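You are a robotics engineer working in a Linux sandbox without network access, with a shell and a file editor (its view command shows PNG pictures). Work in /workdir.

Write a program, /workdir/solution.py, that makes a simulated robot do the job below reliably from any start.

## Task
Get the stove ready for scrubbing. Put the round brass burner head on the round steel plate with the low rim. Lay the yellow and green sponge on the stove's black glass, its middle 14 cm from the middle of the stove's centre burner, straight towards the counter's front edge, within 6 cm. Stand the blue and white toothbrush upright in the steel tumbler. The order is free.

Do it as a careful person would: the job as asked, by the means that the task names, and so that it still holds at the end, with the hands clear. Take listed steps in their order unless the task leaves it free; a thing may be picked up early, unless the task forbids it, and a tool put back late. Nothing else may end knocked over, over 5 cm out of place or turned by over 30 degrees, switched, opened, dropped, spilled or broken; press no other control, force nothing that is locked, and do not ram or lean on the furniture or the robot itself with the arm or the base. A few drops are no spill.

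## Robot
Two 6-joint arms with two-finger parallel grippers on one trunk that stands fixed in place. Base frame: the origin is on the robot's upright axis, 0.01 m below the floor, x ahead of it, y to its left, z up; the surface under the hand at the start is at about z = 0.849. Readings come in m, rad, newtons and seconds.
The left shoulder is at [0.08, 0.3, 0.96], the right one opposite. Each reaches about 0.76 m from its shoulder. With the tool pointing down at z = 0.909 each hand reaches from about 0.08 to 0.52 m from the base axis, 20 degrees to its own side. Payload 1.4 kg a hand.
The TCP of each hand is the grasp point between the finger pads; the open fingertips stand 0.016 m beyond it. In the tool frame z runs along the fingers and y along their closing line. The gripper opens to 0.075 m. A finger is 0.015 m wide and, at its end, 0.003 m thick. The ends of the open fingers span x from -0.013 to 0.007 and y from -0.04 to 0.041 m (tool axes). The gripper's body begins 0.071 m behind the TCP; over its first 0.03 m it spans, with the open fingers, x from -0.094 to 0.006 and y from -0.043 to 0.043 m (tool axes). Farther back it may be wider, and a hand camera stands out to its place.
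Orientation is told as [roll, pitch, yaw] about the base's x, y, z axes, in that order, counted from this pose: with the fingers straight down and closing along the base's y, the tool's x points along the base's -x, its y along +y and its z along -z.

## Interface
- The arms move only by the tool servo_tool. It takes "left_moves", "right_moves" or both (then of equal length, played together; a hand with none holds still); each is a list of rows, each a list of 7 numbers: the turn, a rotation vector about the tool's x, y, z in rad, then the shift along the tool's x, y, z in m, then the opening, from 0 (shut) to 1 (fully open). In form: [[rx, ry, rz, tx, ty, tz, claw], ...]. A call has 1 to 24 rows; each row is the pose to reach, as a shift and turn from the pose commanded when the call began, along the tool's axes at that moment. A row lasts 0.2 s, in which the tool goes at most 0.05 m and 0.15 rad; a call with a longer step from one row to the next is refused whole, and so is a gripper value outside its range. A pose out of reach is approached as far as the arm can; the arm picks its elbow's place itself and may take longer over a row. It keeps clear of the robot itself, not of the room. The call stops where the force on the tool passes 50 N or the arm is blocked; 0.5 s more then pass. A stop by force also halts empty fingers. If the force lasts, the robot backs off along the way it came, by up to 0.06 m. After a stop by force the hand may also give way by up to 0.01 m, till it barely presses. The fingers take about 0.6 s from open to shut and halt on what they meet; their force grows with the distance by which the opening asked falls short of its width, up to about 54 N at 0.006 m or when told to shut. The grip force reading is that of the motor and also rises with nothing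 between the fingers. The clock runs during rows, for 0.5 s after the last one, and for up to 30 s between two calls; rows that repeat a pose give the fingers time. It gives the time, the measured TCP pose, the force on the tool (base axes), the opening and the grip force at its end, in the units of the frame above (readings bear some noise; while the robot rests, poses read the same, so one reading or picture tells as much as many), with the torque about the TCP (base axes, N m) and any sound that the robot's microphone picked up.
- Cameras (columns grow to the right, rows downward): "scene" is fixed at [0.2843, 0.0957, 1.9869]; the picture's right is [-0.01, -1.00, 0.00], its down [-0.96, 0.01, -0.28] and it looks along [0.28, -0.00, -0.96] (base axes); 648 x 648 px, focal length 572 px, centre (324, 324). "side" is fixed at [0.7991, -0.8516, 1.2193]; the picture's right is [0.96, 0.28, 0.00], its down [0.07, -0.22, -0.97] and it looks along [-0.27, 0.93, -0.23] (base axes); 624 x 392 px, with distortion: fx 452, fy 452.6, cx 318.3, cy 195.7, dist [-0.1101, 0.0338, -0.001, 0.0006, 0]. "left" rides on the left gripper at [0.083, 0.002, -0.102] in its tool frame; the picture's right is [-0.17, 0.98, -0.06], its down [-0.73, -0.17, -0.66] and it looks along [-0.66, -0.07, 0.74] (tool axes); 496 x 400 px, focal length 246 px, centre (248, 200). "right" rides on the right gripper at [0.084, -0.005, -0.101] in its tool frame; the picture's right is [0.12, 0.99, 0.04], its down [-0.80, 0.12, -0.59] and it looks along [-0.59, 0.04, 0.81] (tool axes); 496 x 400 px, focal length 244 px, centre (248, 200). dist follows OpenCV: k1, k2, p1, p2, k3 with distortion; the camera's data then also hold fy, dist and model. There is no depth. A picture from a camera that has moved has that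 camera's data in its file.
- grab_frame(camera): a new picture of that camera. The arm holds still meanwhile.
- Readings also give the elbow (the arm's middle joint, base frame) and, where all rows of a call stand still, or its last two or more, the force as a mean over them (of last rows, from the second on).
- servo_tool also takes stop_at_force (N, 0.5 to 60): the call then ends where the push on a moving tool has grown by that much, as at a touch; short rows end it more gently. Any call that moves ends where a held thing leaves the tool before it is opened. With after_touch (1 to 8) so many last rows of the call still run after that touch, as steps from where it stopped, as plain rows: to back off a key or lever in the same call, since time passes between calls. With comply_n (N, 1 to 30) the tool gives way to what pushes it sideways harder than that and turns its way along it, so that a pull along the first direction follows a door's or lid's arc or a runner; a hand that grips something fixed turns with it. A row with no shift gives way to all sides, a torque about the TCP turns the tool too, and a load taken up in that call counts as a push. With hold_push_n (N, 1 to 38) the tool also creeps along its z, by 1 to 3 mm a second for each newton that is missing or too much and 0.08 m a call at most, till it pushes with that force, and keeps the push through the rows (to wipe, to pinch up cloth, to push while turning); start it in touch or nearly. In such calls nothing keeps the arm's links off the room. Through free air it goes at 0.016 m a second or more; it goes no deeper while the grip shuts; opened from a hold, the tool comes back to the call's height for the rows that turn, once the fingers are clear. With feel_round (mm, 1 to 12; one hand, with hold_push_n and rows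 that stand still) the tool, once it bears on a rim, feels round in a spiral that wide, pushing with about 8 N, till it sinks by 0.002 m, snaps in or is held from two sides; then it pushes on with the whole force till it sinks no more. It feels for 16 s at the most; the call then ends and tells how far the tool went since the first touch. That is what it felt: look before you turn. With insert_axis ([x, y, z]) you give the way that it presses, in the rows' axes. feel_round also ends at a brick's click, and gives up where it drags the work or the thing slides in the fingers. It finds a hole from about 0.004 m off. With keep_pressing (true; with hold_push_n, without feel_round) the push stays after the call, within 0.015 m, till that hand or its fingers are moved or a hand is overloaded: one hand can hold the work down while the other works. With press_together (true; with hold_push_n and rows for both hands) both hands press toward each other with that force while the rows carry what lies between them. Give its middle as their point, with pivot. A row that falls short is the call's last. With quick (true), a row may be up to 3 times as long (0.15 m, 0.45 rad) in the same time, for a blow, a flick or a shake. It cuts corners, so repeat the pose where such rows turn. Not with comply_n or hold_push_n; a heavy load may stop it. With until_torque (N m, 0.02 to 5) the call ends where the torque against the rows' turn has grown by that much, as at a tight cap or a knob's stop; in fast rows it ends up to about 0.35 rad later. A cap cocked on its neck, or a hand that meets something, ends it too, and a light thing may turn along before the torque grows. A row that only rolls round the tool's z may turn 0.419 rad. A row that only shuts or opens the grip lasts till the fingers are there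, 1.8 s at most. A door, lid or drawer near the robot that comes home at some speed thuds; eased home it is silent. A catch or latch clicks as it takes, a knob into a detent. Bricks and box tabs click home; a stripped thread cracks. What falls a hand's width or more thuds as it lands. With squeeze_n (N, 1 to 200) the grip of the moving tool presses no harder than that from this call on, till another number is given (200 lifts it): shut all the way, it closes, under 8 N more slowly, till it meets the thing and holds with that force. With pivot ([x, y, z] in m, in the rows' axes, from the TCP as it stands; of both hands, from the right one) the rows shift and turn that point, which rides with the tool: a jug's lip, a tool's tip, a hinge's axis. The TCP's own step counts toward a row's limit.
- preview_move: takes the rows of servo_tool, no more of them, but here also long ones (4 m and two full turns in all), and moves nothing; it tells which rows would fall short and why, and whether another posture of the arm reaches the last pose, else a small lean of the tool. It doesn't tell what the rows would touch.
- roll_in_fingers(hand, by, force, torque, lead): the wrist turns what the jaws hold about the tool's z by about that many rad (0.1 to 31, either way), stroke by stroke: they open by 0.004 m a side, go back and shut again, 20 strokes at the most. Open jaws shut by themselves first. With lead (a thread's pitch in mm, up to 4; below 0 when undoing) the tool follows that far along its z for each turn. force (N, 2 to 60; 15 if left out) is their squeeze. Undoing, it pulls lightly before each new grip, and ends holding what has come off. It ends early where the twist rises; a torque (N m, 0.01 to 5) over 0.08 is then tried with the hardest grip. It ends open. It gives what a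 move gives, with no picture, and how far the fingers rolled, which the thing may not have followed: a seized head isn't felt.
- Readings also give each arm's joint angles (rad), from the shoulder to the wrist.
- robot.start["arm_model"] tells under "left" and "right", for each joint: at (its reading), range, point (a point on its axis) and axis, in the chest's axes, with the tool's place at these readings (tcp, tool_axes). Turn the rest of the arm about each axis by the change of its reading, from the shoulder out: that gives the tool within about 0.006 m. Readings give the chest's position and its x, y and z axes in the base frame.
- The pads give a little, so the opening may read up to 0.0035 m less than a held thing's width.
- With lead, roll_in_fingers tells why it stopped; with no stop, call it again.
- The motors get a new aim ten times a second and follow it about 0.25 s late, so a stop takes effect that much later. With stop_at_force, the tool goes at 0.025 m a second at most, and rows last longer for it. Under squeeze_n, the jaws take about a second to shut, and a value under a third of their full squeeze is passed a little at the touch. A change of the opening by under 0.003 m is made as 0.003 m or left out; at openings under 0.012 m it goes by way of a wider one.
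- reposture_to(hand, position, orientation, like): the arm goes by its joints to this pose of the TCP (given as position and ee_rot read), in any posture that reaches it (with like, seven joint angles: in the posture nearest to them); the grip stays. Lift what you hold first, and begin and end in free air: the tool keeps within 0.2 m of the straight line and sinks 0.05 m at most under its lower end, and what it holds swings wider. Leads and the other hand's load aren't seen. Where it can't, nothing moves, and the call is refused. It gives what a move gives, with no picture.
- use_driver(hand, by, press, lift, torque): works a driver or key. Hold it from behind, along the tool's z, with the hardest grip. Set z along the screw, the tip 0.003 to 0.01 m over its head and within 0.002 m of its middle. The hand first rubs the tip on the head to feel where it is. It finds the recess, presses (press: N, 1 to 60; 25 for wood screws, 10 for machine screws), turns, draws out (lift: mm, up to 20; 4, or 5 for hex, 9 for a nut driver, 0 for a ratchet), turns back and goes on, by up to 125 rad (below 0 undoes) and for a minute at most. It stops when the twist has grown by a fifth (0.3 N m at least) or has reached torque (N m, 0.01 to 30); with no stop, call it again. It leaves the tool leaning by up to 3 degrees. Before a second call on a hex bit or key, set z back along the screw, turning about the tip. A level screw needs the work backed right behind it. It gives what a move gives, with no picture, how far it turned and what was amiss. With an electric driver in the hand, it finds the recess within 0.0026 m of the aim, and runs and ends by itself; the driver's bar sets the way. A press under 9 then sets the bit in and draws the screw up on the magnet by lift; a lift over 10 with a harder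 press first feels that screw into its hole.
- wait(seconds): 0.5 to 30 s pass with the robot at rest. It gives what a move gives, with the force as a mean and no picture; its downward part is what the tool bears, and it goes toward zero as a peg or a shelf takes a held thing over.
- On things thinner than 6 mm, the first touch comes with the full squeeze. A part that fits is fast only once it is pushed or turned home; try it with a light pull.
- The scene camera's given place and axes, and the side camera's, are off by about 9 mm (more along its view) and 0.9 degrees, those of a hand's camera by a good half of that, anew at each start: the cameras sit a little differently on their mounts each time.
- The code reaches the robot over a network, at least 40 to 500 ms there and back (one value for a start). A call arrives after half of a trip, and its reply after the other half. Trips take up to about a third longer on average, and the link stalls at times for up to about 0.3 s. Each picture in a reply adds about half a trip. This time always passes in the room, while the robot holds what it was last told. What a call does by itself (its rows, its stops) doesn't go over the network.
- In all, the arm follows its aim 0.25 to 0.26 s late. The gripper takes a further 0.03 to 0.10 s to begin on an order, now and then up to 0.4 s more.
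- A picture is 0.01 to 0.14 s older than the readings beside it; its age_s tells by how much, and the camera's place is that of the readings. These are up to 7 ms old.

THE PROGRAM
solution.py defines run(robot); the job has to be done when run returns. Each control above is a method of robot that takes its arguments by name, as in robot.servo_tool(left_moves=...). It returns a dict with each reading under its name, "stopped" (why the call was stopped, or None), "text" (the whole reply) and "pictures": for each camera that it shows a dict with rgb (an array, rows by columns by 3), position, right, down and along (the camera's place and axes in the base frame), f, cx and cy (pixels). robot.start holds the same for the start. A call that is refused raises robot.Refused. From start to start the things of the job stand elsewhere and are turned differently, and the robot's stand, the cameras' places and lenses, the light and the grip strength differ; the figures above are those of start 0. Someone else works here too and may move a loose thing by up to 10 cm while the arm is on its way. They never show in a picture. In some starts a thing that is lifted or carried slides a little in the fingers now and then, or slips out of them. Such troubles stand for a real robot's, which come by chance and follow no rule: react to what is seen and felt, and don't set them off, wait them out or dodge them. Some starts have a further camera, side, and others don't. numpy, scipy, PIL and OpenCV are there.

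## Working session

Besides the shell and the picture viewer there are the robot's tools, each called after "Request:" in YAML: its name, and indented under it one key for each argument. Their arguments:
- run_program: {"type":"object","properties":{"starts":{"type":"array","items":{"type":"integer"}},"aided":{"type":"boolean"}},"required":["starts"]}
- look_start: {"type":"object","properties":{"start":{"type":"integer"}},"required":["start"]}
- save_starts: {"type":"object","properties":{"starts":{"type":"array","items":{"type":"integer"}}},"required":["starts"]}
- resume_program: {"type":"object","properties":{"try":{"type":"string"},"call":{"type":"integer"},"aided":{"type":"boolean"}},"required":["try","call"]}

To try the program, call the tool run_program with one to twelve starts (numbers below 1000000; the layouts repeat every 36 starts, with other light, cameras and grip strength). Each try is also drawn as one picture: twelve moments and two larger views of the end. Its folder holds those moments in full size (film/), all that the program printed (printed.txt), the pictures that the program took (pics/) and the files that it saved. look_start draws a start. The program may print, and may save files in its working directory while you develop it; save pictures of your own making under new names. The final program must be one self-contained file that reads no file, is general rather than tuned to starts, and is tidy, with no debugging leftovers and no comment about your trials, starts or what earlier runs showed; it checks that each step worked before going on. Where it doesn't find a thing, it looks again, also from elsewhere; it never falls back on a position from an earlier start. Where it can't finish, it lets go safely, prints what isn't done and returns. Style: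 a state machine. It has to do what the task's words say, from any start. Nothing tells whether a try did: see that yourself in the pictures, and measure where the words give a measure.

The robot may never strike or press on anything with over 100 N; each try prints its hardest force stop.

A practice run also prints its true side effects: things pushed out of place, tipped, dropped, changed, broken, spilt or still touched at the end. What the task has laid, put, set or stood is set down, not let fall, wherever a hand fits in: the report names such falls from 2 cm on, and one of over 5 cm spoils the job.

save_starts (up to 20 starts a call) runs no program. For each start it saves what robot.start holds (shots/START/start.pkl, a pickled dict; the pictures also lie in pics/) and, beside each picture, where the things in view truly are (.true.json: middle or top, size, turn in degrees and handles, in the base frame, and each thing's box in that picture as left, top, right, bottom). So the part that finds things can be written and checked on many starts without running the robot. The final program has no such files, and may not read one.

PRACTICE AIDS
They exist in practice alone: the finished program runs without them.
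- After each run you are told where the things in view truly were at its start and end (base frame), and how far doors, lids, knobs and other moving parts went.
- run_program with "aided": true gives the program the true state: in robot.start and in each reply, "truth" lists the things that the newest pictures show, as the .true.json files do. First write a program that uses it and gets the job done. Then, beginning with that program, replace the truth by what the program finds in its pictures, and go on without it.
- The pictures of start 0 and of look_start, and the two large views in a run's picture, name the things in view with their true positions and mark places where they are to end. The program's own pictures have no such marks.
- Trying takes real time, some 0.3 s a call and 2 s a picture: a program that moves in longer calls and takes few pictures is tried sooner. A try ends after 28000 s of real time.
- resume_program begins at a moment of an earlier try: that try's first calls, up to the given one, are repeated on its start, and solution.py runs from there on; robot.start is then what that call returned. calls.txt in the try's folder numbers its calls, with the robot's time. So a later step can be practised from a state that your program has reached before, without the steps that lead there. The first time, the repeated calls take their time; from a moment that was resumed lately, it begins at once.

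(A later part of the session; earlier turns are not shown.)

```bash
cd /workdir/dev; cat src/30_arm.py src/40_things.py
```

```text
# The arms

class Descent(NamedTuple):
    """How to feel for a surface. The touch is expected between early above a pose and beyond below it.

    Firmness is the way that the command goes on to make sure of it; push is the part of that way that stays.
    """

    early: float
    beyond: float
    firmness: float
    push: float = 0.0


class Arm:
    """Moves one arm and keeps its readings.

    Reading and command are postures as the motors count them. All other postures and poses are true ones: the
    calibration adds an offset to each joint and shifts the base so that the TCP of the home posture stays in place.
    """

    # Balls (x, y, z, radius) in the tool's axes; a finger's y counts outward from its pad.
    FINGER = np.array([[0.002, 0.001, 0.011, 0.005], [-0.005, 0.001, 0.011, 0.005], [-0.003, 0.002, -0.008, 0.009],
                       [-0.005, 0.007, -0.03, 0.011], [-0.025, 0.007, -0.028, 0.011], [-0.008, 0.013, -0.055, 0.014],
                       [-0.035, 0.013, -0.055, 0.014], [-0.06, 0.012, -0.057, 0.014], [-0.082, 0.01, -0.068, 0.013]])
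    BODY = np.array([[x, y, -0.087, 0.018] for x in (-0.011, -0.044, -0.077) for y in (-0.03, 0.0, 0.03)]
                    + [[-0.044, 0.0, z, 0.033] for z in (-0.125, -0.165)]
                    + [[x, 0.0, -0.109, 0.008] for x in (0.0, 0.016, 0.032, 0.048, 0.064)])
    FINGER_HULL = np.array([[x, y, 0.016] for x in (0.007, -0.01) for y in (0.0, 0.003)]
                           + [[x, y, z] for x, z in ((0.007, -0.06), (0.007, -0.08), (-0.094, -0.07)) for y in (0.0, 0.028)])
    BODY_HULL = np.array(list(itertools.product((0.0, -0.094), (-0.07, 0.07), (-0.069, -0.14))))
    STIFFNESS = np.array([80.0, 80.0, 80.0, 10.0, 10.0, 10.0])

    def __init__(self, robot, hand):
        self.robot, self.hand = robot, hand
        points = robot.start["arm_model"][hand]["point"]
        base = np.array([*points[0][:2], points[1][2]]) + robot.start["chest position"]
        self.nominal = self.kinematics = Kinematics(base)
        self.offsets = np.zeros(6)
        self.calibrated = False
        self.counter, self.scene_fix = COUNTER_HEIGHT, np.eye(4)
        self.take(robot.start)
        self.home = self.command = self.reading
        self.command_known = True
        self.claw, self.load = self.opening, 0.0
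        self.told_mount = self.mount = inverse(self.pose) @ camera_pose(robot.start["pictures"][hand])

    def take(self, reply):
        rotation = Rotation.from_euler("xyz", reply[self.hand + "_ee_rot"]).as_rotvec()
        self.reading = self.nominal.posture(motion(rotation, reply[self.hand + "_position"]) @ TOOL_DOWN)
        self.opening = reply[self.hand + "_opening"]
        self.reply = reply

    @property
    def posture(self):
        return self.reading + self.offsets

    @property
    def pose(self):
        return self.kinematics.pose(self.posture)

    def kinematics_with(self, offsets):
        shifted = origin(self.nominal.pose(self.home + offsets)) - origin(self.nominal.pose(self.home))
        return Kinematics(self.nominal.base - shifted)

    def leeway(self, poses):
        """How far each joint is from its limits. A nearly straight elbow, where readings go astray, counts as one."""
        postures = np.stack([self.kinematics.posture(poses) - self.offsets, self.nominal.posture(poses)])
        return np.minimum(postures - Kinematics.LOW - [0, 0, 0.27, 0, 0, 0], Kinematics.HIGH - postures).min(0)

    def heading_to(self, point):
        return heading_of(point - self.kinematics.base)

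    def balls(self, postures, opening):
        """The middles and radii of balls round the hand (fingers first), the wrist and the forearm."""
        _, elbow, wrist, hub, tool = self.kinematics.chain(postures)
        finger = self.FINGER[:, :3] + np.multiply.outer(opening, [[0, 0.5, 0]])
        body = np.vstack([self.BODY, [*origin(self.mount @ shift([0, 0, -0.012])), 0.018]])
        links = [origin(hub @ shift([-0.06, 0, 0]))] + [wrist + (elbow - wrist) * share for share in (0, 0.25, 0.5, 1)]
        middles = [carry(tool, part) for part in (finger, finger * [1, -1, 1], body[:, :3])] + [np.stack(links, -2)]
        return np.concatenate(middles, -2), np.r_[self.FINGER[:, 3], self.FINGER[:, 3], body[:, 3], [0.042] * len(links)]

    def look(self):
        shot = self.robot.grab_frame(camera=self.hand)["pictures"][self.hand]
        self.reading = self.nominal.posture(camera_pose(shot) @ inverse(self.told_mount))
        picture = Picture(shot, self.pose @ self.mount)
        finger = self.FINGER_HULL + [0, self.opening / 2, 0]
        for part in (finger, finger * [1, -1, 1], self.BODY_HULL):
            picture.hide(part, self.mount)
        return picture

    def hide_in(self, picture):
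        """Marks what the arm hides in a picture from above."""
        *joints, hub, _ = self.kinematics.chain(self.posture)
        for a, b in zip(joints, joints[1:] + [origin(hub)]):
            picture.hide(np.vstack([a + circle(0.06), b + circle(0.06)]))
        for middle, radius in zip(*self.balls(self.posture, self.opening)):
            picture.hide(middle + circle(radius + 0.006))

    def play(self, commands, **options):
        for first in range(0, len(commands), 24):
            part = np.clip(commands[first:first + 24], Kinematics.LOW + [0, 0, 0.15, 0, 0, 0], Kinematics.HIGH)
            steps = inverse(self.nominal.pose(self.command)) @ self.nominal.pose(part)
            rows = np.c_[rotation_of(steps), origin(steps), np.full(len(part), np.clip(self.claw / FULL_OPENING, 0, 1))]
            self.take(self.robot.servo_tool(**{self.hand + "_moves": rows.tolist()}, **options))
            self.command = part[-1]
            if self.reply["stopped"] or "out of reach" in self.reply["text"]:
                self.command, self.command_known = self.reading, False
                raise Setback(f"the {self.hand} arm stopped short ({self.reply['stopped'] or 'out of reach'})")

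    def restate_command(self):
        """After a stop the commanded pose is unknown; this commands the present one outright."""
        if not self.command_known:
            command, pose = self.reading, self.nominal.pose(self.reading) @ TOOL_DOWN
            angles = Rotation.from_matrix(pose[:3, :3]).as_euler("xyz")
            self.take(self.robot.reposture_to(hand=self.hand, position=origin(pose).tolist(), orientation=angles.tolist(),
                                              like=self.reply[self.hand + "_joint angles"]))
            self.command, self.command_known = command, True

    def lag(self, posture):
        """By how much friction keeps each joint behind its command."""
        reach = apart(origin(self.kinematics.pose(posture)), self.kinematics.base)
        return np.array([0.004, 0.002 + 0.025 * reach ** 2, 0.007, 0.007, 0.005, 0.005])

    def sag(self, posture):
        """By how much the load in the hand pulls each joint off its command."""
        rises = self.kinematics.pose(posture + 1e-4 * np.eye(6))[:, 2, 3] - self.kinematics.pose(posture)[2, 3]
        return -self.load * rises / 1e-4 / self.STIFFNESS

    def follow(self, waypoints, pace=1.0):
        """Goes through the postures, easing in and out, with the command ahead of each joint by its lag."""
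        waypoints = [self.posture, *waypoints]
        fine = np.concatenate([np.linspace(a, b, 40) for a, b in zip(waypoints, waypoints[1:])])
        poses = self.kinematics.pose(fine)
        steps = inverse(poses[:-1]) @ poses[1:]
        rows = np.maximum(np.linalg.norm(origin(steps), axis=1) / 0.034, np.linalg.norm(rotation_of(steps), axis=1) / 0.115)
        rows = np.concatenate([[0], np.cumsum(np.maximum(rows, np.abs(np.diff(fine, axis=0)).max(1) / 0.2))]) / pace
        count = int(np.ceil(rows[-1])) + 2
        speeds = np.minimum(np.minimum(np.arange(count), np.arange(count)[::-1]) + 1, 3)
        marks = np.cumsum(speeds) / speeds.sum() * rows[-1]
        commands, previous, lead = [], self.posture, self.command - self.reading + self.sag(self.posture)
        for posture in np.array([np.interp(marks, rows, joint) for joint in fine.T]).T:
            change, lag = posture - previous, self.lag(posture)
            held = np.clip(lead, -lag, lag)
            wanted = held + (lag * np.sign(change) - held) * np.minimum(np.abs(change) / 0.008, 1)
            lead = lead + np.clip(wanted - lead, -0.012, 0.012)
            commands.append(posture - self.offsets + lead - self.sag(posture))
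            previous = posture
        self.play(commands)

    def jacobian(self):
        """For each joint, the TCP's shift and the tool's turn (as a shift at 0.12 m) per radian, in the tool's axes."""
        steps = inverse(self.pose) @ self.kinematics.pose(self.posture + 1e-4 * np.eye(6))
        return np.c_[origin(steps), 0.12 * rotation_of(steps)].T / 1e-4

    def settle(self, pose, across=0.002):
        """Nudges the joints through their friction until the tool is at the pose, most exactly across the fingers."""
        for _ in range(10):
            step = inverse(self.pose) @ pose
            miss = np.concatenate([origin(step), 0.12 * rotation_of(step)])
            if abs(miss[1]) < across and np.linalg.norm(miss) < 0.005:
                return
            jacobian = self.jacobian()
            change = np.linalg.solve(jacobian.T @ jacobian + 0.025 ** 2 * np.eye(6), jacobian.T @ miss)
            if np.linalg.norm(miss) < 0.005:
                joint = np.argmax(jacobian[1] ** 2 / (jacobian ** 2).sum(0))
                change = np.eye(6)[joint] * miss[1] / jacobian[1, joint]
            change *= np.abs(change) * np.linalg.norm(jacobian, axis=0) > min(across, 0.0012)
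            lead = self.command - self.reading + self.sag(self.posture)
            slack = np.maximum(0.6 * self.lag(self.posture) - lead * np.sign(change), 0)
            command = self.command + np.clip(0.8 * change + np.sign(change) * slack, -0.025, 0.025)
            self.play([np.clip(command, self.reading - 0.07, self.reading + 0.07)])

    def touch_down(self, pose, way_up, descent):
        """Sinks on the pose until the tool stops following; returns how far above the pose that was."""
        early, beyond, firmness, push = descent

        def above(height, drift=0.0):
            return self.kinematics.posture(shift(way_up * height + drift) @ pose)

        self.follow([above(self.pose[2, 3] - pose[2, 3] - 0.014)], 0.3)
        height, missed = self.pose[2, 3] - pose[2, 3], 0.0
        while height > -beyond and missed < (firmness if height < early else 0.012):
            step = np.clip(height - early, 0.004, 0.004 if missed else 0.01)
            drift = np.clip(0.5 * (origin(pose) + way_up * height - origin(self.pose)), -0.002, 0.002) * (missed == 0)
            self.play([self.command + above(height - step, drift) - above(height)])
            sunk, height = height - (self.pose[2, 3] - pose[2, 3]), self.pose[2, 3] - pose[2, 3]
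            missed = 0.0 if sunk > 0.6 * step else missed + step - sunk
        if missed:
            self.play([self.command + above(height + missed - push) - above(height)])
        return height

    def set_claw(self, opening, squeeze=200, rows=1):
        self.claw = opening
        self.play([self.command] * rows, squeeze_n=squeeze)

    def shut(self, squeeze):
        """Shuts the fingers. On a thin thing they may overshoot the squeeze; then they take it anew."""
        self.set_claw(0.0, squeeze, rows=3)
        for gap in (0.007, 0.008, 0.009, 0.01):
            if self.opening > 0.002 and self.reply[self.hand + "_grip_force"] > 2 * squeeze + 6:
                self.set_claw(self.opening + gap)
                self.set_claw(0.0, squeeze, rows=3)


# The things to move. A thing's pose is that of the middle of its underside; a grip is a pose of the tool in its axes.

class Vessel:
    """A round steel vessel on the counter. Its place is the middle of its foot."""

    def __init__(self, kitchen, radius, rim, floor, least_score):
        self.kitchen, self.radius, self.rim, self.floor, self.least_score = kitchen, radius, rim, floor, least_score
        self.place = self.place_from_above = None
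        self.sighted = self.found = False
        self.empty_places = []

    def spot(self, picture, near=None, cell=0.002):
        """Its place in this picture, anywhere on the counter or near a point, or None. Where it was, less will do."""
        view = TopView(picture, self.kitchen.counter + self.rim, near, 0.85 if near is None else self.radius + 0.14, cell)
        allowed = self.kitchen.beside_stove(view.points) & (near is None or apart(view.points, near) < 0.125)
        found, brass = [(self.least_score, None)], colour_mask(view.rgb, "brass", 0.3)
        for score, middle in bright_discs(view, self.radius, allowed)[:8]:
            stained = brass[apart(view.points, middle) < self.radius].mean() > 0.5
            on_plate = self is not self.kitchen.plate and self.kitchen.plate.seen() and self.kitchen.plate.holds(middle)
            expected = self.place is not None and apart(middle, self.place) < 0.015
            refuted = sum(apart(middle, each) < 0.02 for each in self.empty_places)
            if not (stained or on_plate):
                found.append((score + (-0.08 * refuted if refuted else 0.15 * expected), middle - UP * self.rim))
        return max(found, key=lambda each: each[0])[1]

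    def find(self, picture):
        """A vessel that is not found still counts as an obstacle where it was."""
        place = self.spot(picture)
        self.found, self.sighted = place is not None, False
        if self.found:
            self.place = self.place_from_above = place

    def seen(self):
        return self.found

    def sight(self, picture):
        """Refines the place from a picture taken close by; tells whether the vessel is in it."""
        place = self.spot(picture, self.place, 0.0012)
        self.sighted = place is not None
        self.place = place if self.sighted else self.place
        return self.sighted

    def follow(self, scene):
        """Tells whether the scene picture shows that the vessel has been moved, and takes its new place."""
        place = None if self.place is None else self.spot(scene, self.place_from_above)
        moved = place is not None and apart(place, self.place_from_above) > 0.008
        if moved:
            self.place, self.place_from_above, self.sighted = place, place, False
        return moved

    def holds(self, point, margin=0.0):
        return self.place is not None and apart(point, self.place) < self.radius - margin


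class Thing:
    relayable = True
    shiny_disc, trust = False, (1.0, 1.0)
    vessel = None
    across, tips_above, weight = 0.002, 0.0, 0.0
    rise = lift = 0.04

    def __init__(self, kitchen):
        self.kitchen, self.pose, self.last_place = kitchen, None, None
        self.empty_places, self.failed_plans = [], []

    def mask(self, rgb):
        return colour_mask(rgb, self.colour)

    def rough_masks(self, view):
        """(doubt, mask) for the ways in which the thing can look from afar."""
        return [(0.0, colour_mask(view.rgb, self.colour))]

    def best_patch(self, picture):
        """Seeks the thing in the whole picture, on the counter and on the stove; returns a misfit and a pose."""
        kitchen, found, camera = self.kitchen, [(np.inf, None)], origin(picture.pose)
        for floor, allowed in ((0.0, kitchen.beside_stove), (GLASS, kitchen.on_stove)):
            view = TopView(picture, kitchen.counter + floor + self.patch_height)
            for doubt, mask in self.rough_masks(view):
                for misfit, pose in rate_patches(view, mask, self.patch_size, self.shiny_disc):
                    place = origin(pose)
                    if allowed(place) and apart(place, camera) < 2 * (camera - place)[2]:
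                        expected = self.last_place is not None and apart(place, self.last_place) < 0.05
                        refuted = sum(apart(place, each) < 0.02 for each in self.empty_places)
                        found.append((misfit + doubt - 0.2 * expected + 0.2 * refuted, kitchen.resting(pose)))
        return min(found, key=lambda each: each[0])

    def spot(self, picture):
        misfit, pose = self.best_patch(picture)
        return pose if misfit < 0.5 else None

    def find(self, picture):
        self.pose = self.spot(picture)

    def seen(self):
        return self.pose is not None

    def spreads(self, picture):
        """By how much this picture may change x, y, z, the heading and the size."""
        return [0.06, 0.06, 0.004, 0.6, 0.02]

    def aim(self, picture):
        """Refines the pose from a picture taken close by; tells whether the thing is in it."""
        for swing in self.swings:
            def placed(p):
                return shift(p[:3]) @ self.pose @ turn(2, swing + p[3]) @ np.diag([1 + p[4]] * 3 + [1])

            pose, misfit = fit_outline(picture, self.mask(picture.rgb), self.model, placed, self.spreads(picture), self.trust)
            if misfit < 2.5:
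                self.pose = self.settled(standing(origin(pose), heading_of(pose[:3, 0])))
                return True
        return False

    def settled(self, pose):
        """How the thing lies whose place and heading are those of this level pose."""
        return pose

    def propped(self):
        return False

    def facing(self, arm):
        return self.pose

    def opening(self, approach):
        """How wide the fingers must stand to straddle the thing."""
        along, across = np.abs(approach[..., 0, 1]), np.abs(approach[..., 1, 1])
        return np.minimum((self.claw + 0.015 * along) / across, FULL_OPENING)

    def grip(self, x, heading, tilt, skew=0.0, lean=0.0):
        """The tool with its pads on either side of the point x of the thing's long axis.

        The open fingers may stand skewed or leaned sideways: the thing turns square to them as they shut.
        """
        turned = turn(2, heading + skew) @ turn(0, lean) @ pointing(0.0, tilt)
        across, closing, along = (turned[..., :3, k] for k in range(3))
        sunk = np.maximum(-0.006 * across[..., 2], 0.009 * across[..., 2])
        tips = sunk + np.maximum(self.tips_above, np.abs(closing[..., 2]) * (self.opening(turned) / 2 + 0.002))
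        depth = np.clip((self.grip_height - tips) / -along[..., 2], 0.003, 0.012)
        place = np.stack(np.broadcast_arrays(x, 0.0, tips), -1) + along * [1, 1, 0] * depth[..., None]
        return shift(place) @ turned @ shift([0, 0, -FINGERTIPS[0, 2]])

    def laid(self, grip, spots, headings, pitches):
        """Poses of the tool that bring the thing down on the spots, with the tool turned to the headings and pitched."""
        turned = turn(2, headings) @ turn(1, -pitches) @ turn(2, np.pi / 2 - heading_of(grip[:3, 1]))
        corners = carry(turned, self.hull)
        offset = corners.mean(-2) * [1, 1, 0] + UP * corners[..., 2].min(-1)[:, None]
        return shift(spots - offset) @ turned @ grip


class BurnerHead(Thing):
    name, place = "burner head", "on the plate"
    colour, patch_size, patch_height = "brass", (0.069, 0.069), 0.012
    model = hull = np.vstack([circle(*ring) for ring in HEAD_PROFILE])
    balls = np.c_[circle(0.023, 0.012, 8), np.full(8, 0.012)]
    claw, squeeze, widths = FULL_OPENING, 45, (0.058, 0.073)
    relayable, shiny_disc, trust, swings, across = False, True, (0.0, 1.0), [0.0], 0.0008
    rise, grip_height, weight = 0.03, 0.0105, 1.3
    descent = Descent(early=0.009, beyond=0.012, firmness=0.008, push=0.006)

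    def __init__(self, kitchen):
        super().__init__(kitchen)
        self.vessel = kitchen.plate

    def rough_masks(self, view):
        masks = [colour_mask(view.rgb, "brass", saturation) for saturation in (0.22, 0.32, 0.13, 0.06)]
        in_glare = self.vessel.holds(view.points)
        alone = core(masks[0], circle(0.023 / view.cell)[:, :2])
        return [(0.0, masks[0]), (0.1, masks[1]), (0.1, alone), (0.05, masks[2] & in_glare), (0.1, masks[3] & in_glare)]

    def spreads(self, picture):
        return [0.06, 0.06, 0.01, 0.01, 0.015]

    def facing(self, arm):
        return standing(origin(self.pose), arm.heading_to(origin(self.pose)))

    def holds(self):
        x, heading, tilt = grid([0.0, -0.005], [0.0], np.radians(np.arange(0, 88, 3)))
        return (x, heading, tilt), (tilt - 0.35) ** 2 + np.select([x == 0, tilt > 1.1], [0.0, 0.8], np.inf)

    def slants(self):
        skew, lean = grid([0.0, -0.3, 0.3, -0.7, 0.7, -1.4, 1.4], [0.0])
        return (skew, lean), 2 * np.abs(skew)

    def targets(self, arm, grip):
        plate = self.vessel.place
        offsets = np.vstack([np.zeros(3), circle(0.02, count=8), circle(0.04, count=8)])
        index, heading, pitch = grid(np.arange(len(offsets)), np.arange(-1.2, 1.3, 0.3), np.radians(np.arange(-32, 25, 4)))
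        poses = self.laid(grip, plate + offsets[index] + UP * self.vessel.floor, arm.heading_to(plate) + heading, pitch)
        return poses, (pitch / 0.4) ** 2 + 0.5 * heading ** 2 + (np.linalg.norm(offsets[index], axis=1) / 0.04) ** 2

    def done(self):
        return self.seen() and self.vessel.holds(origin(self.pose), 0.048)


class SpongeSide(Thing):
    """The yellow layer of a sponge that stands on its side."""

    patch_size, patch_height = (SPONGE_LENGTH, 0.024), SPONGE_WIDTH

    def rough_masks(self, view):
        by_green = cv2.dilate(np.uint8(colour_mask(view.rgb, "green")), np.ones((45, 45))) > 0
        return [(0.1, colour_mask(view.rgb, "yellow", 0.25, 110) & by_green)]


class Sponge(Thing):
    name, place = "sponge", "on the glass before the centre burner"
    colour, patch_size, patch_height = "green", (SPONGE_LENGTH, SPONGE_WIDTH), SPONGE_HEIGHT
    model = np.vstack([circle(radius, z, 12) + [x, y, 0] for x in (-0.039, 0.039) for y in (-0.024, 0.024)
                       for radius, z in ((0.003, 0.0), (0.006, 0.003), (0.006, SPONGE_HEIGHT - 0.002), (0.004, SPONGE_HEIGHT))])
    hull = np.array(list(itertools.product((-0.045, 0.045), (-0.03, 0.03), (0.0, SPONGE_HEIGHT))))
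    balls = np.array([[x, y, 0.016, 0.017] for x in (-0.03, 0.0, 0.03) for y in (-0.015, 0.015)])
    claw, squeeze, widths = FULL_OPENING, 6, (0.038, 0.068)
    swings, trust, across = [0.0, 1.0, -1.0], (1.0, 0.3), 0.0014
    tips_above, grip_height = 0.008, 0.02
    descent = Descent(early=0.03, beyond=-0.002, firmness=0.005)

    def mask(self, rgb):
        layers = vivid_mask(rgb, "green", 0.35) | vivid_mask(rgb, "yellow", 0.6)
        return cv2.morphologyEx(layers.astype(np.uint8), cv2.MORPH_CLOSE, np.ones((7, 7))) > 0

    def spreads(self, picture):
        """A view that skims the sponge's top tells little but how far to the side it lies."""
        skimming = unit(local(self.pose, origin(picture.pose)) - UP * SPONGE_HEIGHT)[2] < 0.5
        self.trust = (0.1, 0.1) if skimming else (1.0, 0.3)
        return [0.002, 0.002, 0.002, 0.008, 0.03] if skimming else super().spreads(picture)

    def rough_masks(self, view):
        head = self.kitchen.head
        free = apart(view.points, origin(head.pose)) > 0.045 if head.seen() else True
        return [(0.0, colour_mask(view.rgb, "green")), (0.1, vivid_mask(view.rgb, "green", 0.5)),
                (0.25, colour_mask(view.rgb, "yellow", 0.3, 110) & free)]

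    def best_patch(self, picture):
        side = SpongeSide(self.kitchen)
        side.last_place = self.last_place
        flat, (misfit, pose) = super().best_patch(picture), side.best_patch(picture)
        if misfit < flat[0]:
            return misfit, pose @ shift([0, SPONGE_HEIGHT / 2, SPONGE_WIDTH / 2]) @ turn(0, np.pi / 2)
        return flat

    def on_its_side(self):
        return self.pose[2, 2] < 0.5

    def holds(self):
        back, heading, tilt = grid([0.004, 0.014, 0.024], [0.0, np.pi], np.radians([0, 12, 22, 30, 36, 41, 45, 48, 54, 60]))
        return (-back * np.cos(heading), heading, tilt), 0.6 * (back / 0.024) ** 2

    def slants(self):
        skew, lean = grid([0.0, -0.12, 0.12, -0.24, 0.24], [0.0, -0.1, 0.1, -0.2, 0.2, -0.28, 0.28])
        return (skew, lean), 40 * skew ** 2 + 40 * lean ** 2

    def targets(self, arm, grip):
        goal = self.kitchen.sponge_goal()
        short, heading, pitch = grid([0.02, 0.026, 0.032, 0.038], np.arange(-0.6, 0.7, 0.2), np.radians(np.arange(0, 29, 2)))
        poses = self.laid(grip, goal - np.outer(short, level(arm.heading_to(goal))), arm.heading_to(goal) + heading, pitch)
        free = (self.kitchen.distances(carry(poses @ inverse(grip), self.balls[:, :3]), self)[1] > 0.017).all(-1)
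        return poses, np.where(free, 1.5 * (pitch / 0.4) ** 2 + heading ** 2 + ((short - 0.018) / 0.014) ** 2, np.inf)

    def done(self):
        return self.seen() and not self.on_its_side() and apart(origin(self.pose), self.kitchen.sponge_goal()) < 0.052


class Toothbrush(Thing):
    name, place = "toothbrush", "upright in the tumbler"
    colour, patch_size, patch_height = "blue", (0.068, 0.015), BRUSH_AXIS
    model = np.vstack([circle(radius, x, 16)[:, ::-1] * [1, 1, 0.7] + UP * BRUSH_AXIS for x, radius in BLUE_PROFILE])
    balls = np.array([[x, 0.0, 0.008, 0.008] for x in np.linspace(-0.088, 0.088, 11)])
    claw, squeeze, widths = 0.03, 7, (EMPTY_OPENING, 0.02)
    swings = [0.0, 1.0, -1.0]
    rise, lift, grip_height = 0.03, 0.12, BRUSH_AXIS
    descent = Descent(early=0.009, beyond=0.012, firmness=0.008, push=0.003)

    def __init__(self, kitchen):
        super().__init__(kitchen)
        self.vessel, self.evidence, self.upright = kitchen.tumbler, 0.0, False

    def mask(self, rgb):
        return vivid_mask(rgb, "blue", 0.3)

    def find(self, picture):
        """The brush lies somewhere, or else it stands upright if its blue handle shows in the tumbler's mouth."""
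        tumbler, inside = self.vessel, 0.0
        if tumbler.seen():
            view = TopView(picture, self.kitchen.counter + tumbler.rim, tumbler.place, tumbler.radius, 0.001)
            inside = (colour_mask(view.rgb, "blue", 0.15, 25) & view.valid & tumbler.holds(view.points, 0.003)).sum()
            picture.hide(tumbler.place + circle(tumbler.radius + 0.004, tumbler.rim))
        self.pose, self.evidence = self.spot(picture), 0.0
        self.upright = self.pose is None and inside > 25
        if self.pose is not None:
            self.pose = self.pose @ shift([-BLUE_MIDDLE, 0, 0])
            self.orient(picture, 0.5)

    def seen(self):
        return self.upright or self.pose is not None

    def settled(self, pose):
        """Across the plate's rim the brush is propped up, its longer end down."""
        plate, flat = self.kitchen.plate, self.kitchen.resting(pose)
        along = np.linspace(-0.082, 0.082, 42)
        inside = np.broadcast_to(plate.holds(carry(pose, np.outer(along, [1, 0, 0]))), along.shape)
        crossings = along[1:][inside[1:] != inside[:-1]]
        if len(crossings) == 0:
            return flat if self.propped() else pose
        if len(crossings) == 2:
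            return shift(UP * plate.rim) @ flat
        end = -np.sign(crossings[0]) * BRUSH_LENGTH / 2
        return flat @ shift([end, 0, 0]) @ turn(1, plate.rim / (end - crossings[0])) @ shift([-end, 0, 0])

    def propped(self):
        return self.pose[2, 2] < 0.999 or self.pose[2, 3] > self.kitchen.resting(self.pose)[2, 3] + 0.02

    def shifted(self, picture, tool, grip):
        """Whether the picture shows that the brush has swung or slid a good way between the pads."""
        def placed(p):
            return tool @ shift(p[:3]) @ turn(1, p[3]) @ inverse(grip)

        pose, misfit = fit_outline(picture, self.mask(picture.rgb), self.model, placed, [0.006, 0.002, 0.004, 0.15], self.trust)
        change = inverse(tool) @ pose @ grip if misfit < 2.5 else np.eye(4)
        return abs(rotation_of(change)[1]) > 0.24 or abs(change[0, 3]) > 0.012

    def handle_shows(self, picture, pose):
        """Whether the blue handle of the brush in this pose is in plain view."""
        x, y = np.meshgrid(np.linspace(-0.065, -0.02, 16), np.linspace(-0.015, 0.015, 11))
        rgb, valid = picture.sample(carry(pose, np.stack([x, y, np.full_like(x, BRUSH_AXIS)], -1)))
        return (colour_mask(rgb, "blue", 0.3) & valid).any(0).mean() > 0.4

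    def orient(self, picture, weight):
        self.evidence += weight * bristle_evidence(picture, self.pose)
        if self.evidence >= 0:
            return False
        self.evidence *= -1
        self.pose = self.pose @ standing([2 * BLUE_MIDDLE, 0, 0], np.pi)
        return True

    def aim(self, picture):
        return super().aim(picture) and (not self.orient(picture, 1.0) or super().aim(picture))

    def holds(self):
        x, heading, tilt = grid([0.015, -0.015, 0.035, -0.055], [0.0, np.pi], np.radians([-16, -8, 0, 10, 20, 30, 38, 45]))
        return (x, heading, tilt), 2 * tilt ** 2 + 30 * np.abs(x - 0.015)

    def slants(self):
        skew, lean = grid([0.0, -0.2, 0.2, -0.45, 0.45, -0.7, 0.7, -0.95, 0.95], [0.0, -0.08, 0.08, -0.16, 0.16, -0.28, 0.28])
        return (skew, lean), 6 * skew ** 2 + 160 * lean ** 2

    def targets(self, arm, grip):
        tumbler = self.vessel
        heading, lean = grid(np.arange(-1.5, 1.6, 0.25), np.radians([6, 11]))
        foot = standing(tumbler.place + UP * tumbler.floor, arm.heading_to(tumbler.place) + heading)
        foot = foot @ shift(np.outer(0.025 - tumbler.rim * np.tan(lean), [1, 0, 0]))
        poses = foot @ turn(1, lean - np.pi / 2) @ shift([BRUSH_LENGTH / 2, 0, -BRUSH_AXIS]) @ grip
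        return poses, heading ** 2 + ((lean - 0.1) / 0.1) ** 2

    def done(self):
        return self.upright
```

```bash
cd /workdir/dev; cat src/50_kitchen.py
```

```text
# The kitchen, and planning in it

class Plan(NamedTuple):
    """The open fingers come down as in approach and then hold as in grip. A stopover is a pose of the tool, or None."""

    cost: float
    arm: Arm
    approach: np.ndarray
    grip: np.ndarray
    stopover: np.ndarray


class Kitchen:
    """What is known of the room: the counter's height and edge, the stove, the vessels and the things."""

    def __init__(self, arms):
        self.arms = arms
        self.counter = COUNTER_HEIGHT
        self.stove = self.edge = None
        self.plate = Vessel(self, radius=0.125, rim=0.026, floor=0.003, least_score=0.45)
        self.tumbler = Vessel(self, radius=0.037, rim=0.092, floor=0.004, least_score=0.57)
        self.vessels = self.plate, self.tumbler
        self.head, self.sponge, self.brush = self.things = BurnerHead(self), Sponge(self), Toothbrush(self)

    def from_stove(self, points):
        return box_distance(local(self.stove, points)[..., :2], [STOVE_FRONT, -STOVE_SIDE], [STOVE_BACK, STOVE_SIDE])

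    def on_stove(self, points):
        return self.from_stove(points) < 0

    def beside_stove(self, points):
        inward, sideways, _ = np.moveaxis(local(self.edge, points), -1, 0)
        return (inward > -0.01) & (inward < 0.55) & (np.abs(sideways) < 0.9) & ~self.on_stove(points)

    def bare(self, points, margin=0.03):
        """Where there is only the counter's stone, with this much room round it."""
        bare = (local(self.edge, points)[..., 0] > margin) & (self.from_stove(points) > margin + 0.04)
        for vessel in self.vessels:
            bare &= np.logical_not(vessel.holds(points, -margin))
        return bare

    def resting(self, pose):
        """The pose let down or raised on to the surface at its place."""
        place = origin(pose)
        floor = self.counter + GLASS * self.on_stove(place) + self.plate.floor * self.plate.holds(place)
        return shift(UP * (floor - place[2])) @ pose

    def way_up(self, arm, poses):
        """The way on which the tool leaves each pose; over the stove, at the end of the arm's reach, it slants back."""
        return UP - (origin(poses) - arm.kinematics.base) * [0.4, 0.4, 0] * self.on_stove(origin(poses))[..., None]

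    def raised(self, arm, poses, height):
        return shift(self.way_up(arm, poses) * height) @ poses

    def sponge_goal(self):
        return origin(self.stove) - self.edge[:3, 0] * SPONGE_DISTANCE + UP * GLASS

    def distances(self, points, without):
        """From each point to the surfaces that things lie on, and to everything else but one thing."""
        stove = local(self.stove, points)
        surfaces = np.minimum(box_distance(local(self.edge, points), [-0.02, -3, -1], [3, 3, 0]),
                              box_distance(stove, [STOVE_FRONT, -STOVE_SIDE, -1], [STOVE_BACK, STOVE_SIDE, GLASS]))
        others = [box_distance(stove, [KNOB_FRONT, -0.09, 0.036], [0, 0.09, 0.083]),
                  box_distance(stove, [-0.05, -STOVE_SIDE, -1], [1, STOVE_SIDE, GLASS + 0.045]),
                  box_distance(points, [-0.08, -0.39, 0], [0.18, 0.39, 0.895]),
                  post_distance(points, np.array([-0.05, 0, 0]), 0.04, 3)]
        others += [post_distance(stove, np.array([-BURNER_SETBACK, side * BURNER_SPAN / 2, 0]), 0.045, GLASS + 0.02) for side in (-1, 1)]
        plate, tumbler = self.vessels
        if plate.place is not None:
            surfaces = np.minimum(surfaces, post_distance(points, plate.place, plate.radius, plate.floor))
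            over_rim = np.maximum(points[..., 2] - self.counter - plate.rim, 0)
            others.append(np.hypot(apart(points, plate.place) - plate.radius, over_rim) - 0.003)
        if tumbler.place is not None:
            others.append(post_distance(points, tumbler.place, tumbler.radius + 0.002, tumbler.rim))
            if self.brush.pose is None and without is not self.brush:
                others.append(post_distance(points, tumbler.place, 0.075, BRUSH_LENGTH))
        for thing in self.things:
            if thing is not without and thing.pose is not None:
                middles, radii = thing.balls[:, :3], thing.balls[:, 3:]
                others.append(box_distance(local(thing.pose, points), (middles - radii).min(0), (middles + radii).max(0)))
        return surfaces, np.min(others, 0)

    def clearance(self, arm, postures, opening, thing=None, grip=None, touching=False):
        """The least room round the arm in each posture.

        The thing doesn't count as an obstacle; with a grip it rides in the hand. Touching fingers may be on a surface.
        """
        middles, radii = arm.balls(postures, opening)
        shoulder, elbow, _, _, tool = arm.kinematics.chain(postures)
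        hand = len(radii) - 5
        own = np.minimum(rod_distance(middles, shoulder, elbow), post_distance(middles, arm.kinematics.base, 0.01, 0.0)) - 0.045
        room = (own - radii)[..., :hand].min(-1)
        if grip is not None:
            middles = np.concatenate([middles, carry(tool @ inverse(grip), thing.balls[:, :3])], -2)
            radii = np.concatenate([radii, thing.balls[:, 3]])
        surfaces, others = self.distances(middles, thing)
        surfaces[..., :2 * len(arm.FINGER)] += 0.03 * touching
        other = next(each for each in self.arms if each is not arm)
        *joints, _, other_tool = other.kinematics.chain(other.posture)
        joints += [origin(other_tool), origin(other_tool @ other.mount)]
        for a, b, radius in zip(joints, joints[1:], (0.05, 0.06, 0.1, 0.03)):
            others = np.minimum(others, rod_distance(middles, a, b) - radius)
        return np.minimum(room, (np.minimum(surfaces, others) - radii).min(-1))

    def strain(self, arm, poses, opening, thing=None, touching=False, wanted=0.025):
        """For each pose of the tool: 0 if easy, more near a joint's limit or an obstacle, infinite if impossible."""
        postures = arm.kinematics.posture(poses)
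        margin = arm.leeway(poses)
        possible = margin.min(-1) > 0.06
        strain = np.full(possible.shape, np.inf)
        if possible.any():
            chosen = postures[possible], np.broadcast_to(opening, possible.shape)[possible]
            parts = zip(*(np.array_split(each, len(each) // 2000 + 1) for each in chosen))
            room = np.concatenate([self.clearance(arm, *part, thing, None, touching) for part in parts])
            tight = np.where(room > wanted - 0.022, 4 * (np.maximum(wanted - room, 0) / 0.022) ** 2, np.inf)
            strain[possible] = tight + ((np.maximum(0.25 - margin[possible], 0) / 0.2) ** 2).sum(-1)
        return strain

    def visit_strain(self, arm, thing, poses, rise, opening=None):
        """The strain of coming down on each of the poses from this far above it."""
        opening = np.broadcast_to(thing.claw if opening is None else opening, poses.shape[:-2])
        strain = self.strain(arm, poses, opening, thing, True)
        possible = np.isfinite(strain)
        strain[possible] += 0.5 * self.strain(arm, self.raised(arm, poses[possible], rise), opening[possible], thing, True)
        return strain

    def best_target(self, arm, thing, grip):
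        """(cost, pose of the tool) for setting the thing down in its place."""
        poses, costs = thing.targets(arm, grip)
        costs = costs + self.visit_strain(arm, thing, poses, thing.lift)
        return costs.min(), poses[costs.argmin()]

    def stopovers(self, thing):
        """Poses on the free counter, before the stove or near the thing, in which it could be laid to be taken anew."""
        here = local(self.edge, origin(thing.pose))[1]
        along = np.arange(min(here - 0.02, -STOVE_SIDE - 0.34), max(here + 0.02, STOVE_SIDE), 0.04)
        inward, sideways, heading = grid([0.08, 0.12, 0.16, 0.2], along, np.arange(12) * np.pi / 6)
        poses = self.edge @ standing(np.c_[inward, sideways, 0 * inward], heading)
        points = carry(poses, thing.balls[:, :3])
        return poses[self.bare(points, 0.03).all(-1) & (self.distances(points, thing)[1].min(-1) > 0.04)]

    def pick_costs(self, arm, thing, approaches, grips):
        """The strain of each approach, counting the room that the thing needs to turn square to the fingers."""
        poses = thing.facing(arm) @ approaches
        room = self.distances(carry(poses @ inverse(grips)[:, None], thing.balls[:, :3]), thing)[1] - thing.balls[:, 3]
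        lost = min(0.02, room[0, 0].min()) - room.min(-1)
        failures = sum(np.linalg.norm(approaches - plan.approach, axis=(-2, -1)) < 0.25 for plan in thing.failed_plans if plan.arm is arm)
        return self.visit_strain(arm, thing, poses, thing.rise, thing.opening(approaches)) + (np.maximum(lost, 0) / 0.008) ** 2 + 0.25 * failures ** 2

    def plan(self, thing, favoured, favour):
        """The cheapest way to bring the thing to its place, or first to a stopover; None if there is none."""
        (holds, hold_costs), (slants, slant_costs) = thing.holds(), thing.slants()
        grips, approaches = thing.grip(*holds), thing.grip(*(each[:, None] for each in holds), *slants)
        picks, best_approaches, finals, plans = {}, {}, {}, []
        for arm in self.arms:
            costs = self.pick_costs(arm, thing, approaches, grips) + slant_costs
            picks[arm], best_approaches[arm] = hold_costs + costs.min(1), approaches[np.arange(len(grips)), costs.argmin(1)]
            finals[arm] = np.array([self.best_target(arm, thing, grip)[0] if thing.relayable or pick < picks[arm].min() + 2 else np.inf
                                    for grip, pick in zip(grips, picks[arm])])
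            hold = np.argmin(picks[arm] + finals[arm])
            cost = np.inf if thing.propped() else picks[arm][hold] + finals[arm][hold]
            plans.append(Plan(cost, arm, best_approaches[arm][hold], grips[hold], None))
        least = min((final + hold_costs).min() for final in finals.values())
        stopovers = self.stopovers(thing) if thing.relayable and min(plan.cost for plan in plans) > least + STOPOVER_COST else []
        if len(stopovers):
            def visits(arm, costs):
                strain, useful = np.full((len(stopovers), len(grips)), np.inf), costs < costs.min() + 3
                strain[:, useful] = self.visit_strain(arm, thing, stopovers[:, None] @ grips[useful], thing.rise)
                return strain + costs

            onward = np.min([visits(arm, hold_costs + finals[arm]).min(1) for arm in self.arms], 0)
            onward += STOPOVER_COST + 3 * apart(origin(stopovers), origin(thing.pose))
            for arm in self.arms:
                costs = visits(arm, picks[arm]) + onward[:, None]
                stop, hold = np.unravel_index(costs.argmin(), costs.shape)
                plans.append(Plan(costs.min(), arm, best_approaches[arm][hold], grips[hold], stopovers[stop] @ grips[hold]))
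        best = min(plans, key=lambda plan: plan.cost - favour * (plan.arm is favoured))
        return best if np.isfinite(best.cost) else None

    def tipping_stroke(self, arm):
        """The first and last pose of the tool in a stroke across the top of the upended sponge."""
        middle, across = origin(self.sponge.pose @ shift(UP * SPONGE_HEIGHT / 2)), self.sponge.pose[:3, 2]
        sense, swing, tilt = grid([-1, 1], [0.0, -0.5, 0.5, -1.0, 1.0], np.arange(0, 1.45, 0.1))
        way, tool = np.outer(sense, across), pointing(arm.heading_to(middle) + swing, tilt) @ shift([0, 0, -0.01])
        starts, ends = (shift(middle + UP * 0.02 + way * length) @ tool for length in (-0.048, 0.025))
        landing = middle + way * 0.046
        wanted = self.sponge_goal() if self.on_stove(middle) else carry(self.edge, local(self.edge, middle[None]) * [0, 1, 1] + [0.12, 0, 0])
        costs = 40 * apart(landing, wanted) + 5 * (self.distances(landing, self.sponge)[1] < 0.04) + swing ** 2 + tilt ** 2
        costs += self.strain(arm, starts, 0.0) + self.strain(arm, self.raised(arm, starts, 0.04), 0.0) + self.strain(arm, ends, 0.0, self.sponge)
        if np.isinf(costs.min()):
            raise Setback("the sponge stands on its side, out of reach")
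        return starts[costs.argmin()], ends[costs.argmin()]

    def viewpoint(self, arm, point, tool, distance):
        """A pose, turned much like this one of the tool, whose camera has the point before the fingers; or None."""
        heading = arm.heading_to(point)
        swing, lean, nearer = grid([0.0, -0.4, 0.4], np.arange(-0.6, 1.0, 0.15), [0.0, 0.02, -0.03, -0.07, -0.12])
        turned = turn(2, heading + swing) @ turn(1, -lean) @ turn(2, -heading) @ shift(-origin(tool)) @ tool
        poses = shift(point) @ turned @ shift(-origin(arm.mount) - np.outer(distance - nearer, [-0.35, 0.0, 0.94]))
        costs = 0.5 * self.strain(arm, poses, arm.opening, wanted=0.04) + 3 * np.abs(swing) + 2 * np.abs(lean) + 12 * np.abs(nearer)
        costs += 100 * np.maximum(point[2] + 0.06 - (poses @ arm.mount)[:, 2, 3], 0)
        return poses[costs.argmin()] if np.isfinite(costs.min()) else None

    def path(self, arm, goal, thing=None, grip=None):
        """Postures that lead to this pose with room to spare; a carried thing stays low over the counter."""
        ends = [arm.posture, arm.kinematics.posture(goal)]
        at_ends = self.clearance(arm, np.array(ends), arm.opening, thing, grip)

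        def judge(starts, stops):
            postures = np.linspace(starts, stops, 25, axis=1)
            room = self.clearance(arm, postures, arm.opening, thing, grip)
            places = origin(arm.kinematics.pose(postures))
            length = np.linalg.norm(np.diff(places, axis=1), axis=-1).sum(1) + 0.08 * np.abs(stops - starts).max(1)
            risk = 20 * (np.maximum(0.04 - room, 0) / 0.04) ** 2
            if grip is not None:
                risk += 60 * np.maximum(0.07 - local(self.edge, places)[..., 0], 0)
            possible = room.min(1) > min(0.012, at_ends.min() - 0.002)
            return np.where(possible, 0.02 + length * (1 + risk.mean(1)), np.inf), room.min(1), risk.mean(1)

        _, room, risk = judge(ends[0][None], ends[1][None])
        if room[0] > min(0.035, at_ends.min() - 0.001) and (risk[0] < 0.3 or np.abs(ends[0] - ends[1]).max() < 0.3):
            return ends[1:]
        nodes = list(ends)
        for share in (0.0, 0.35, 0.65, 1.0):
            posture = ends[0] + (ends[1] - ends[0]) * share
            pose = arm.kinematics.pose(posture)
            for out, up in ((0, 0.04), (0, 0.09), (0, 0.16), (0, 0.24), (-0.06, 0.02), (-0.12, 0.06), (0.07, 0.05)):
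                leaned = turn(2, posture[0]) @ turn(1, -np.arange(0, 0.9, 0.1)) @ turn(2, -posture[0]) @ shift(-origin(pose)) @ pose
                poses = shift(origin(pose) + level(posture[0]) * out + UP * up) @ leaned
                possible = np.isfinite(self.strain(arm, poses, arm.opening, thing))
                nodes += list(arm.kinematics.posture(poses[possible][:1]))
        nodes, pairs = np.array(nodes), np.triu_indices(len(nodes), 1)
        graph = np.zeros((len(nodes), len(nodes)))
        graph[pairs] = judge(nodes[pairs[0]], nodes[pairs[1]])[0]
        costs, following = dijkstra(graph, directed=False, indices=1, return_predecessors=True)
        if np.isinf(costs[0]):
            raise Setback(f"the {arm.hand} arm has no clear way")
        route = [following[0]]
        while route[-1] != 1:
            route.append(following[route[-1]])
        return list(nodes[route])
```

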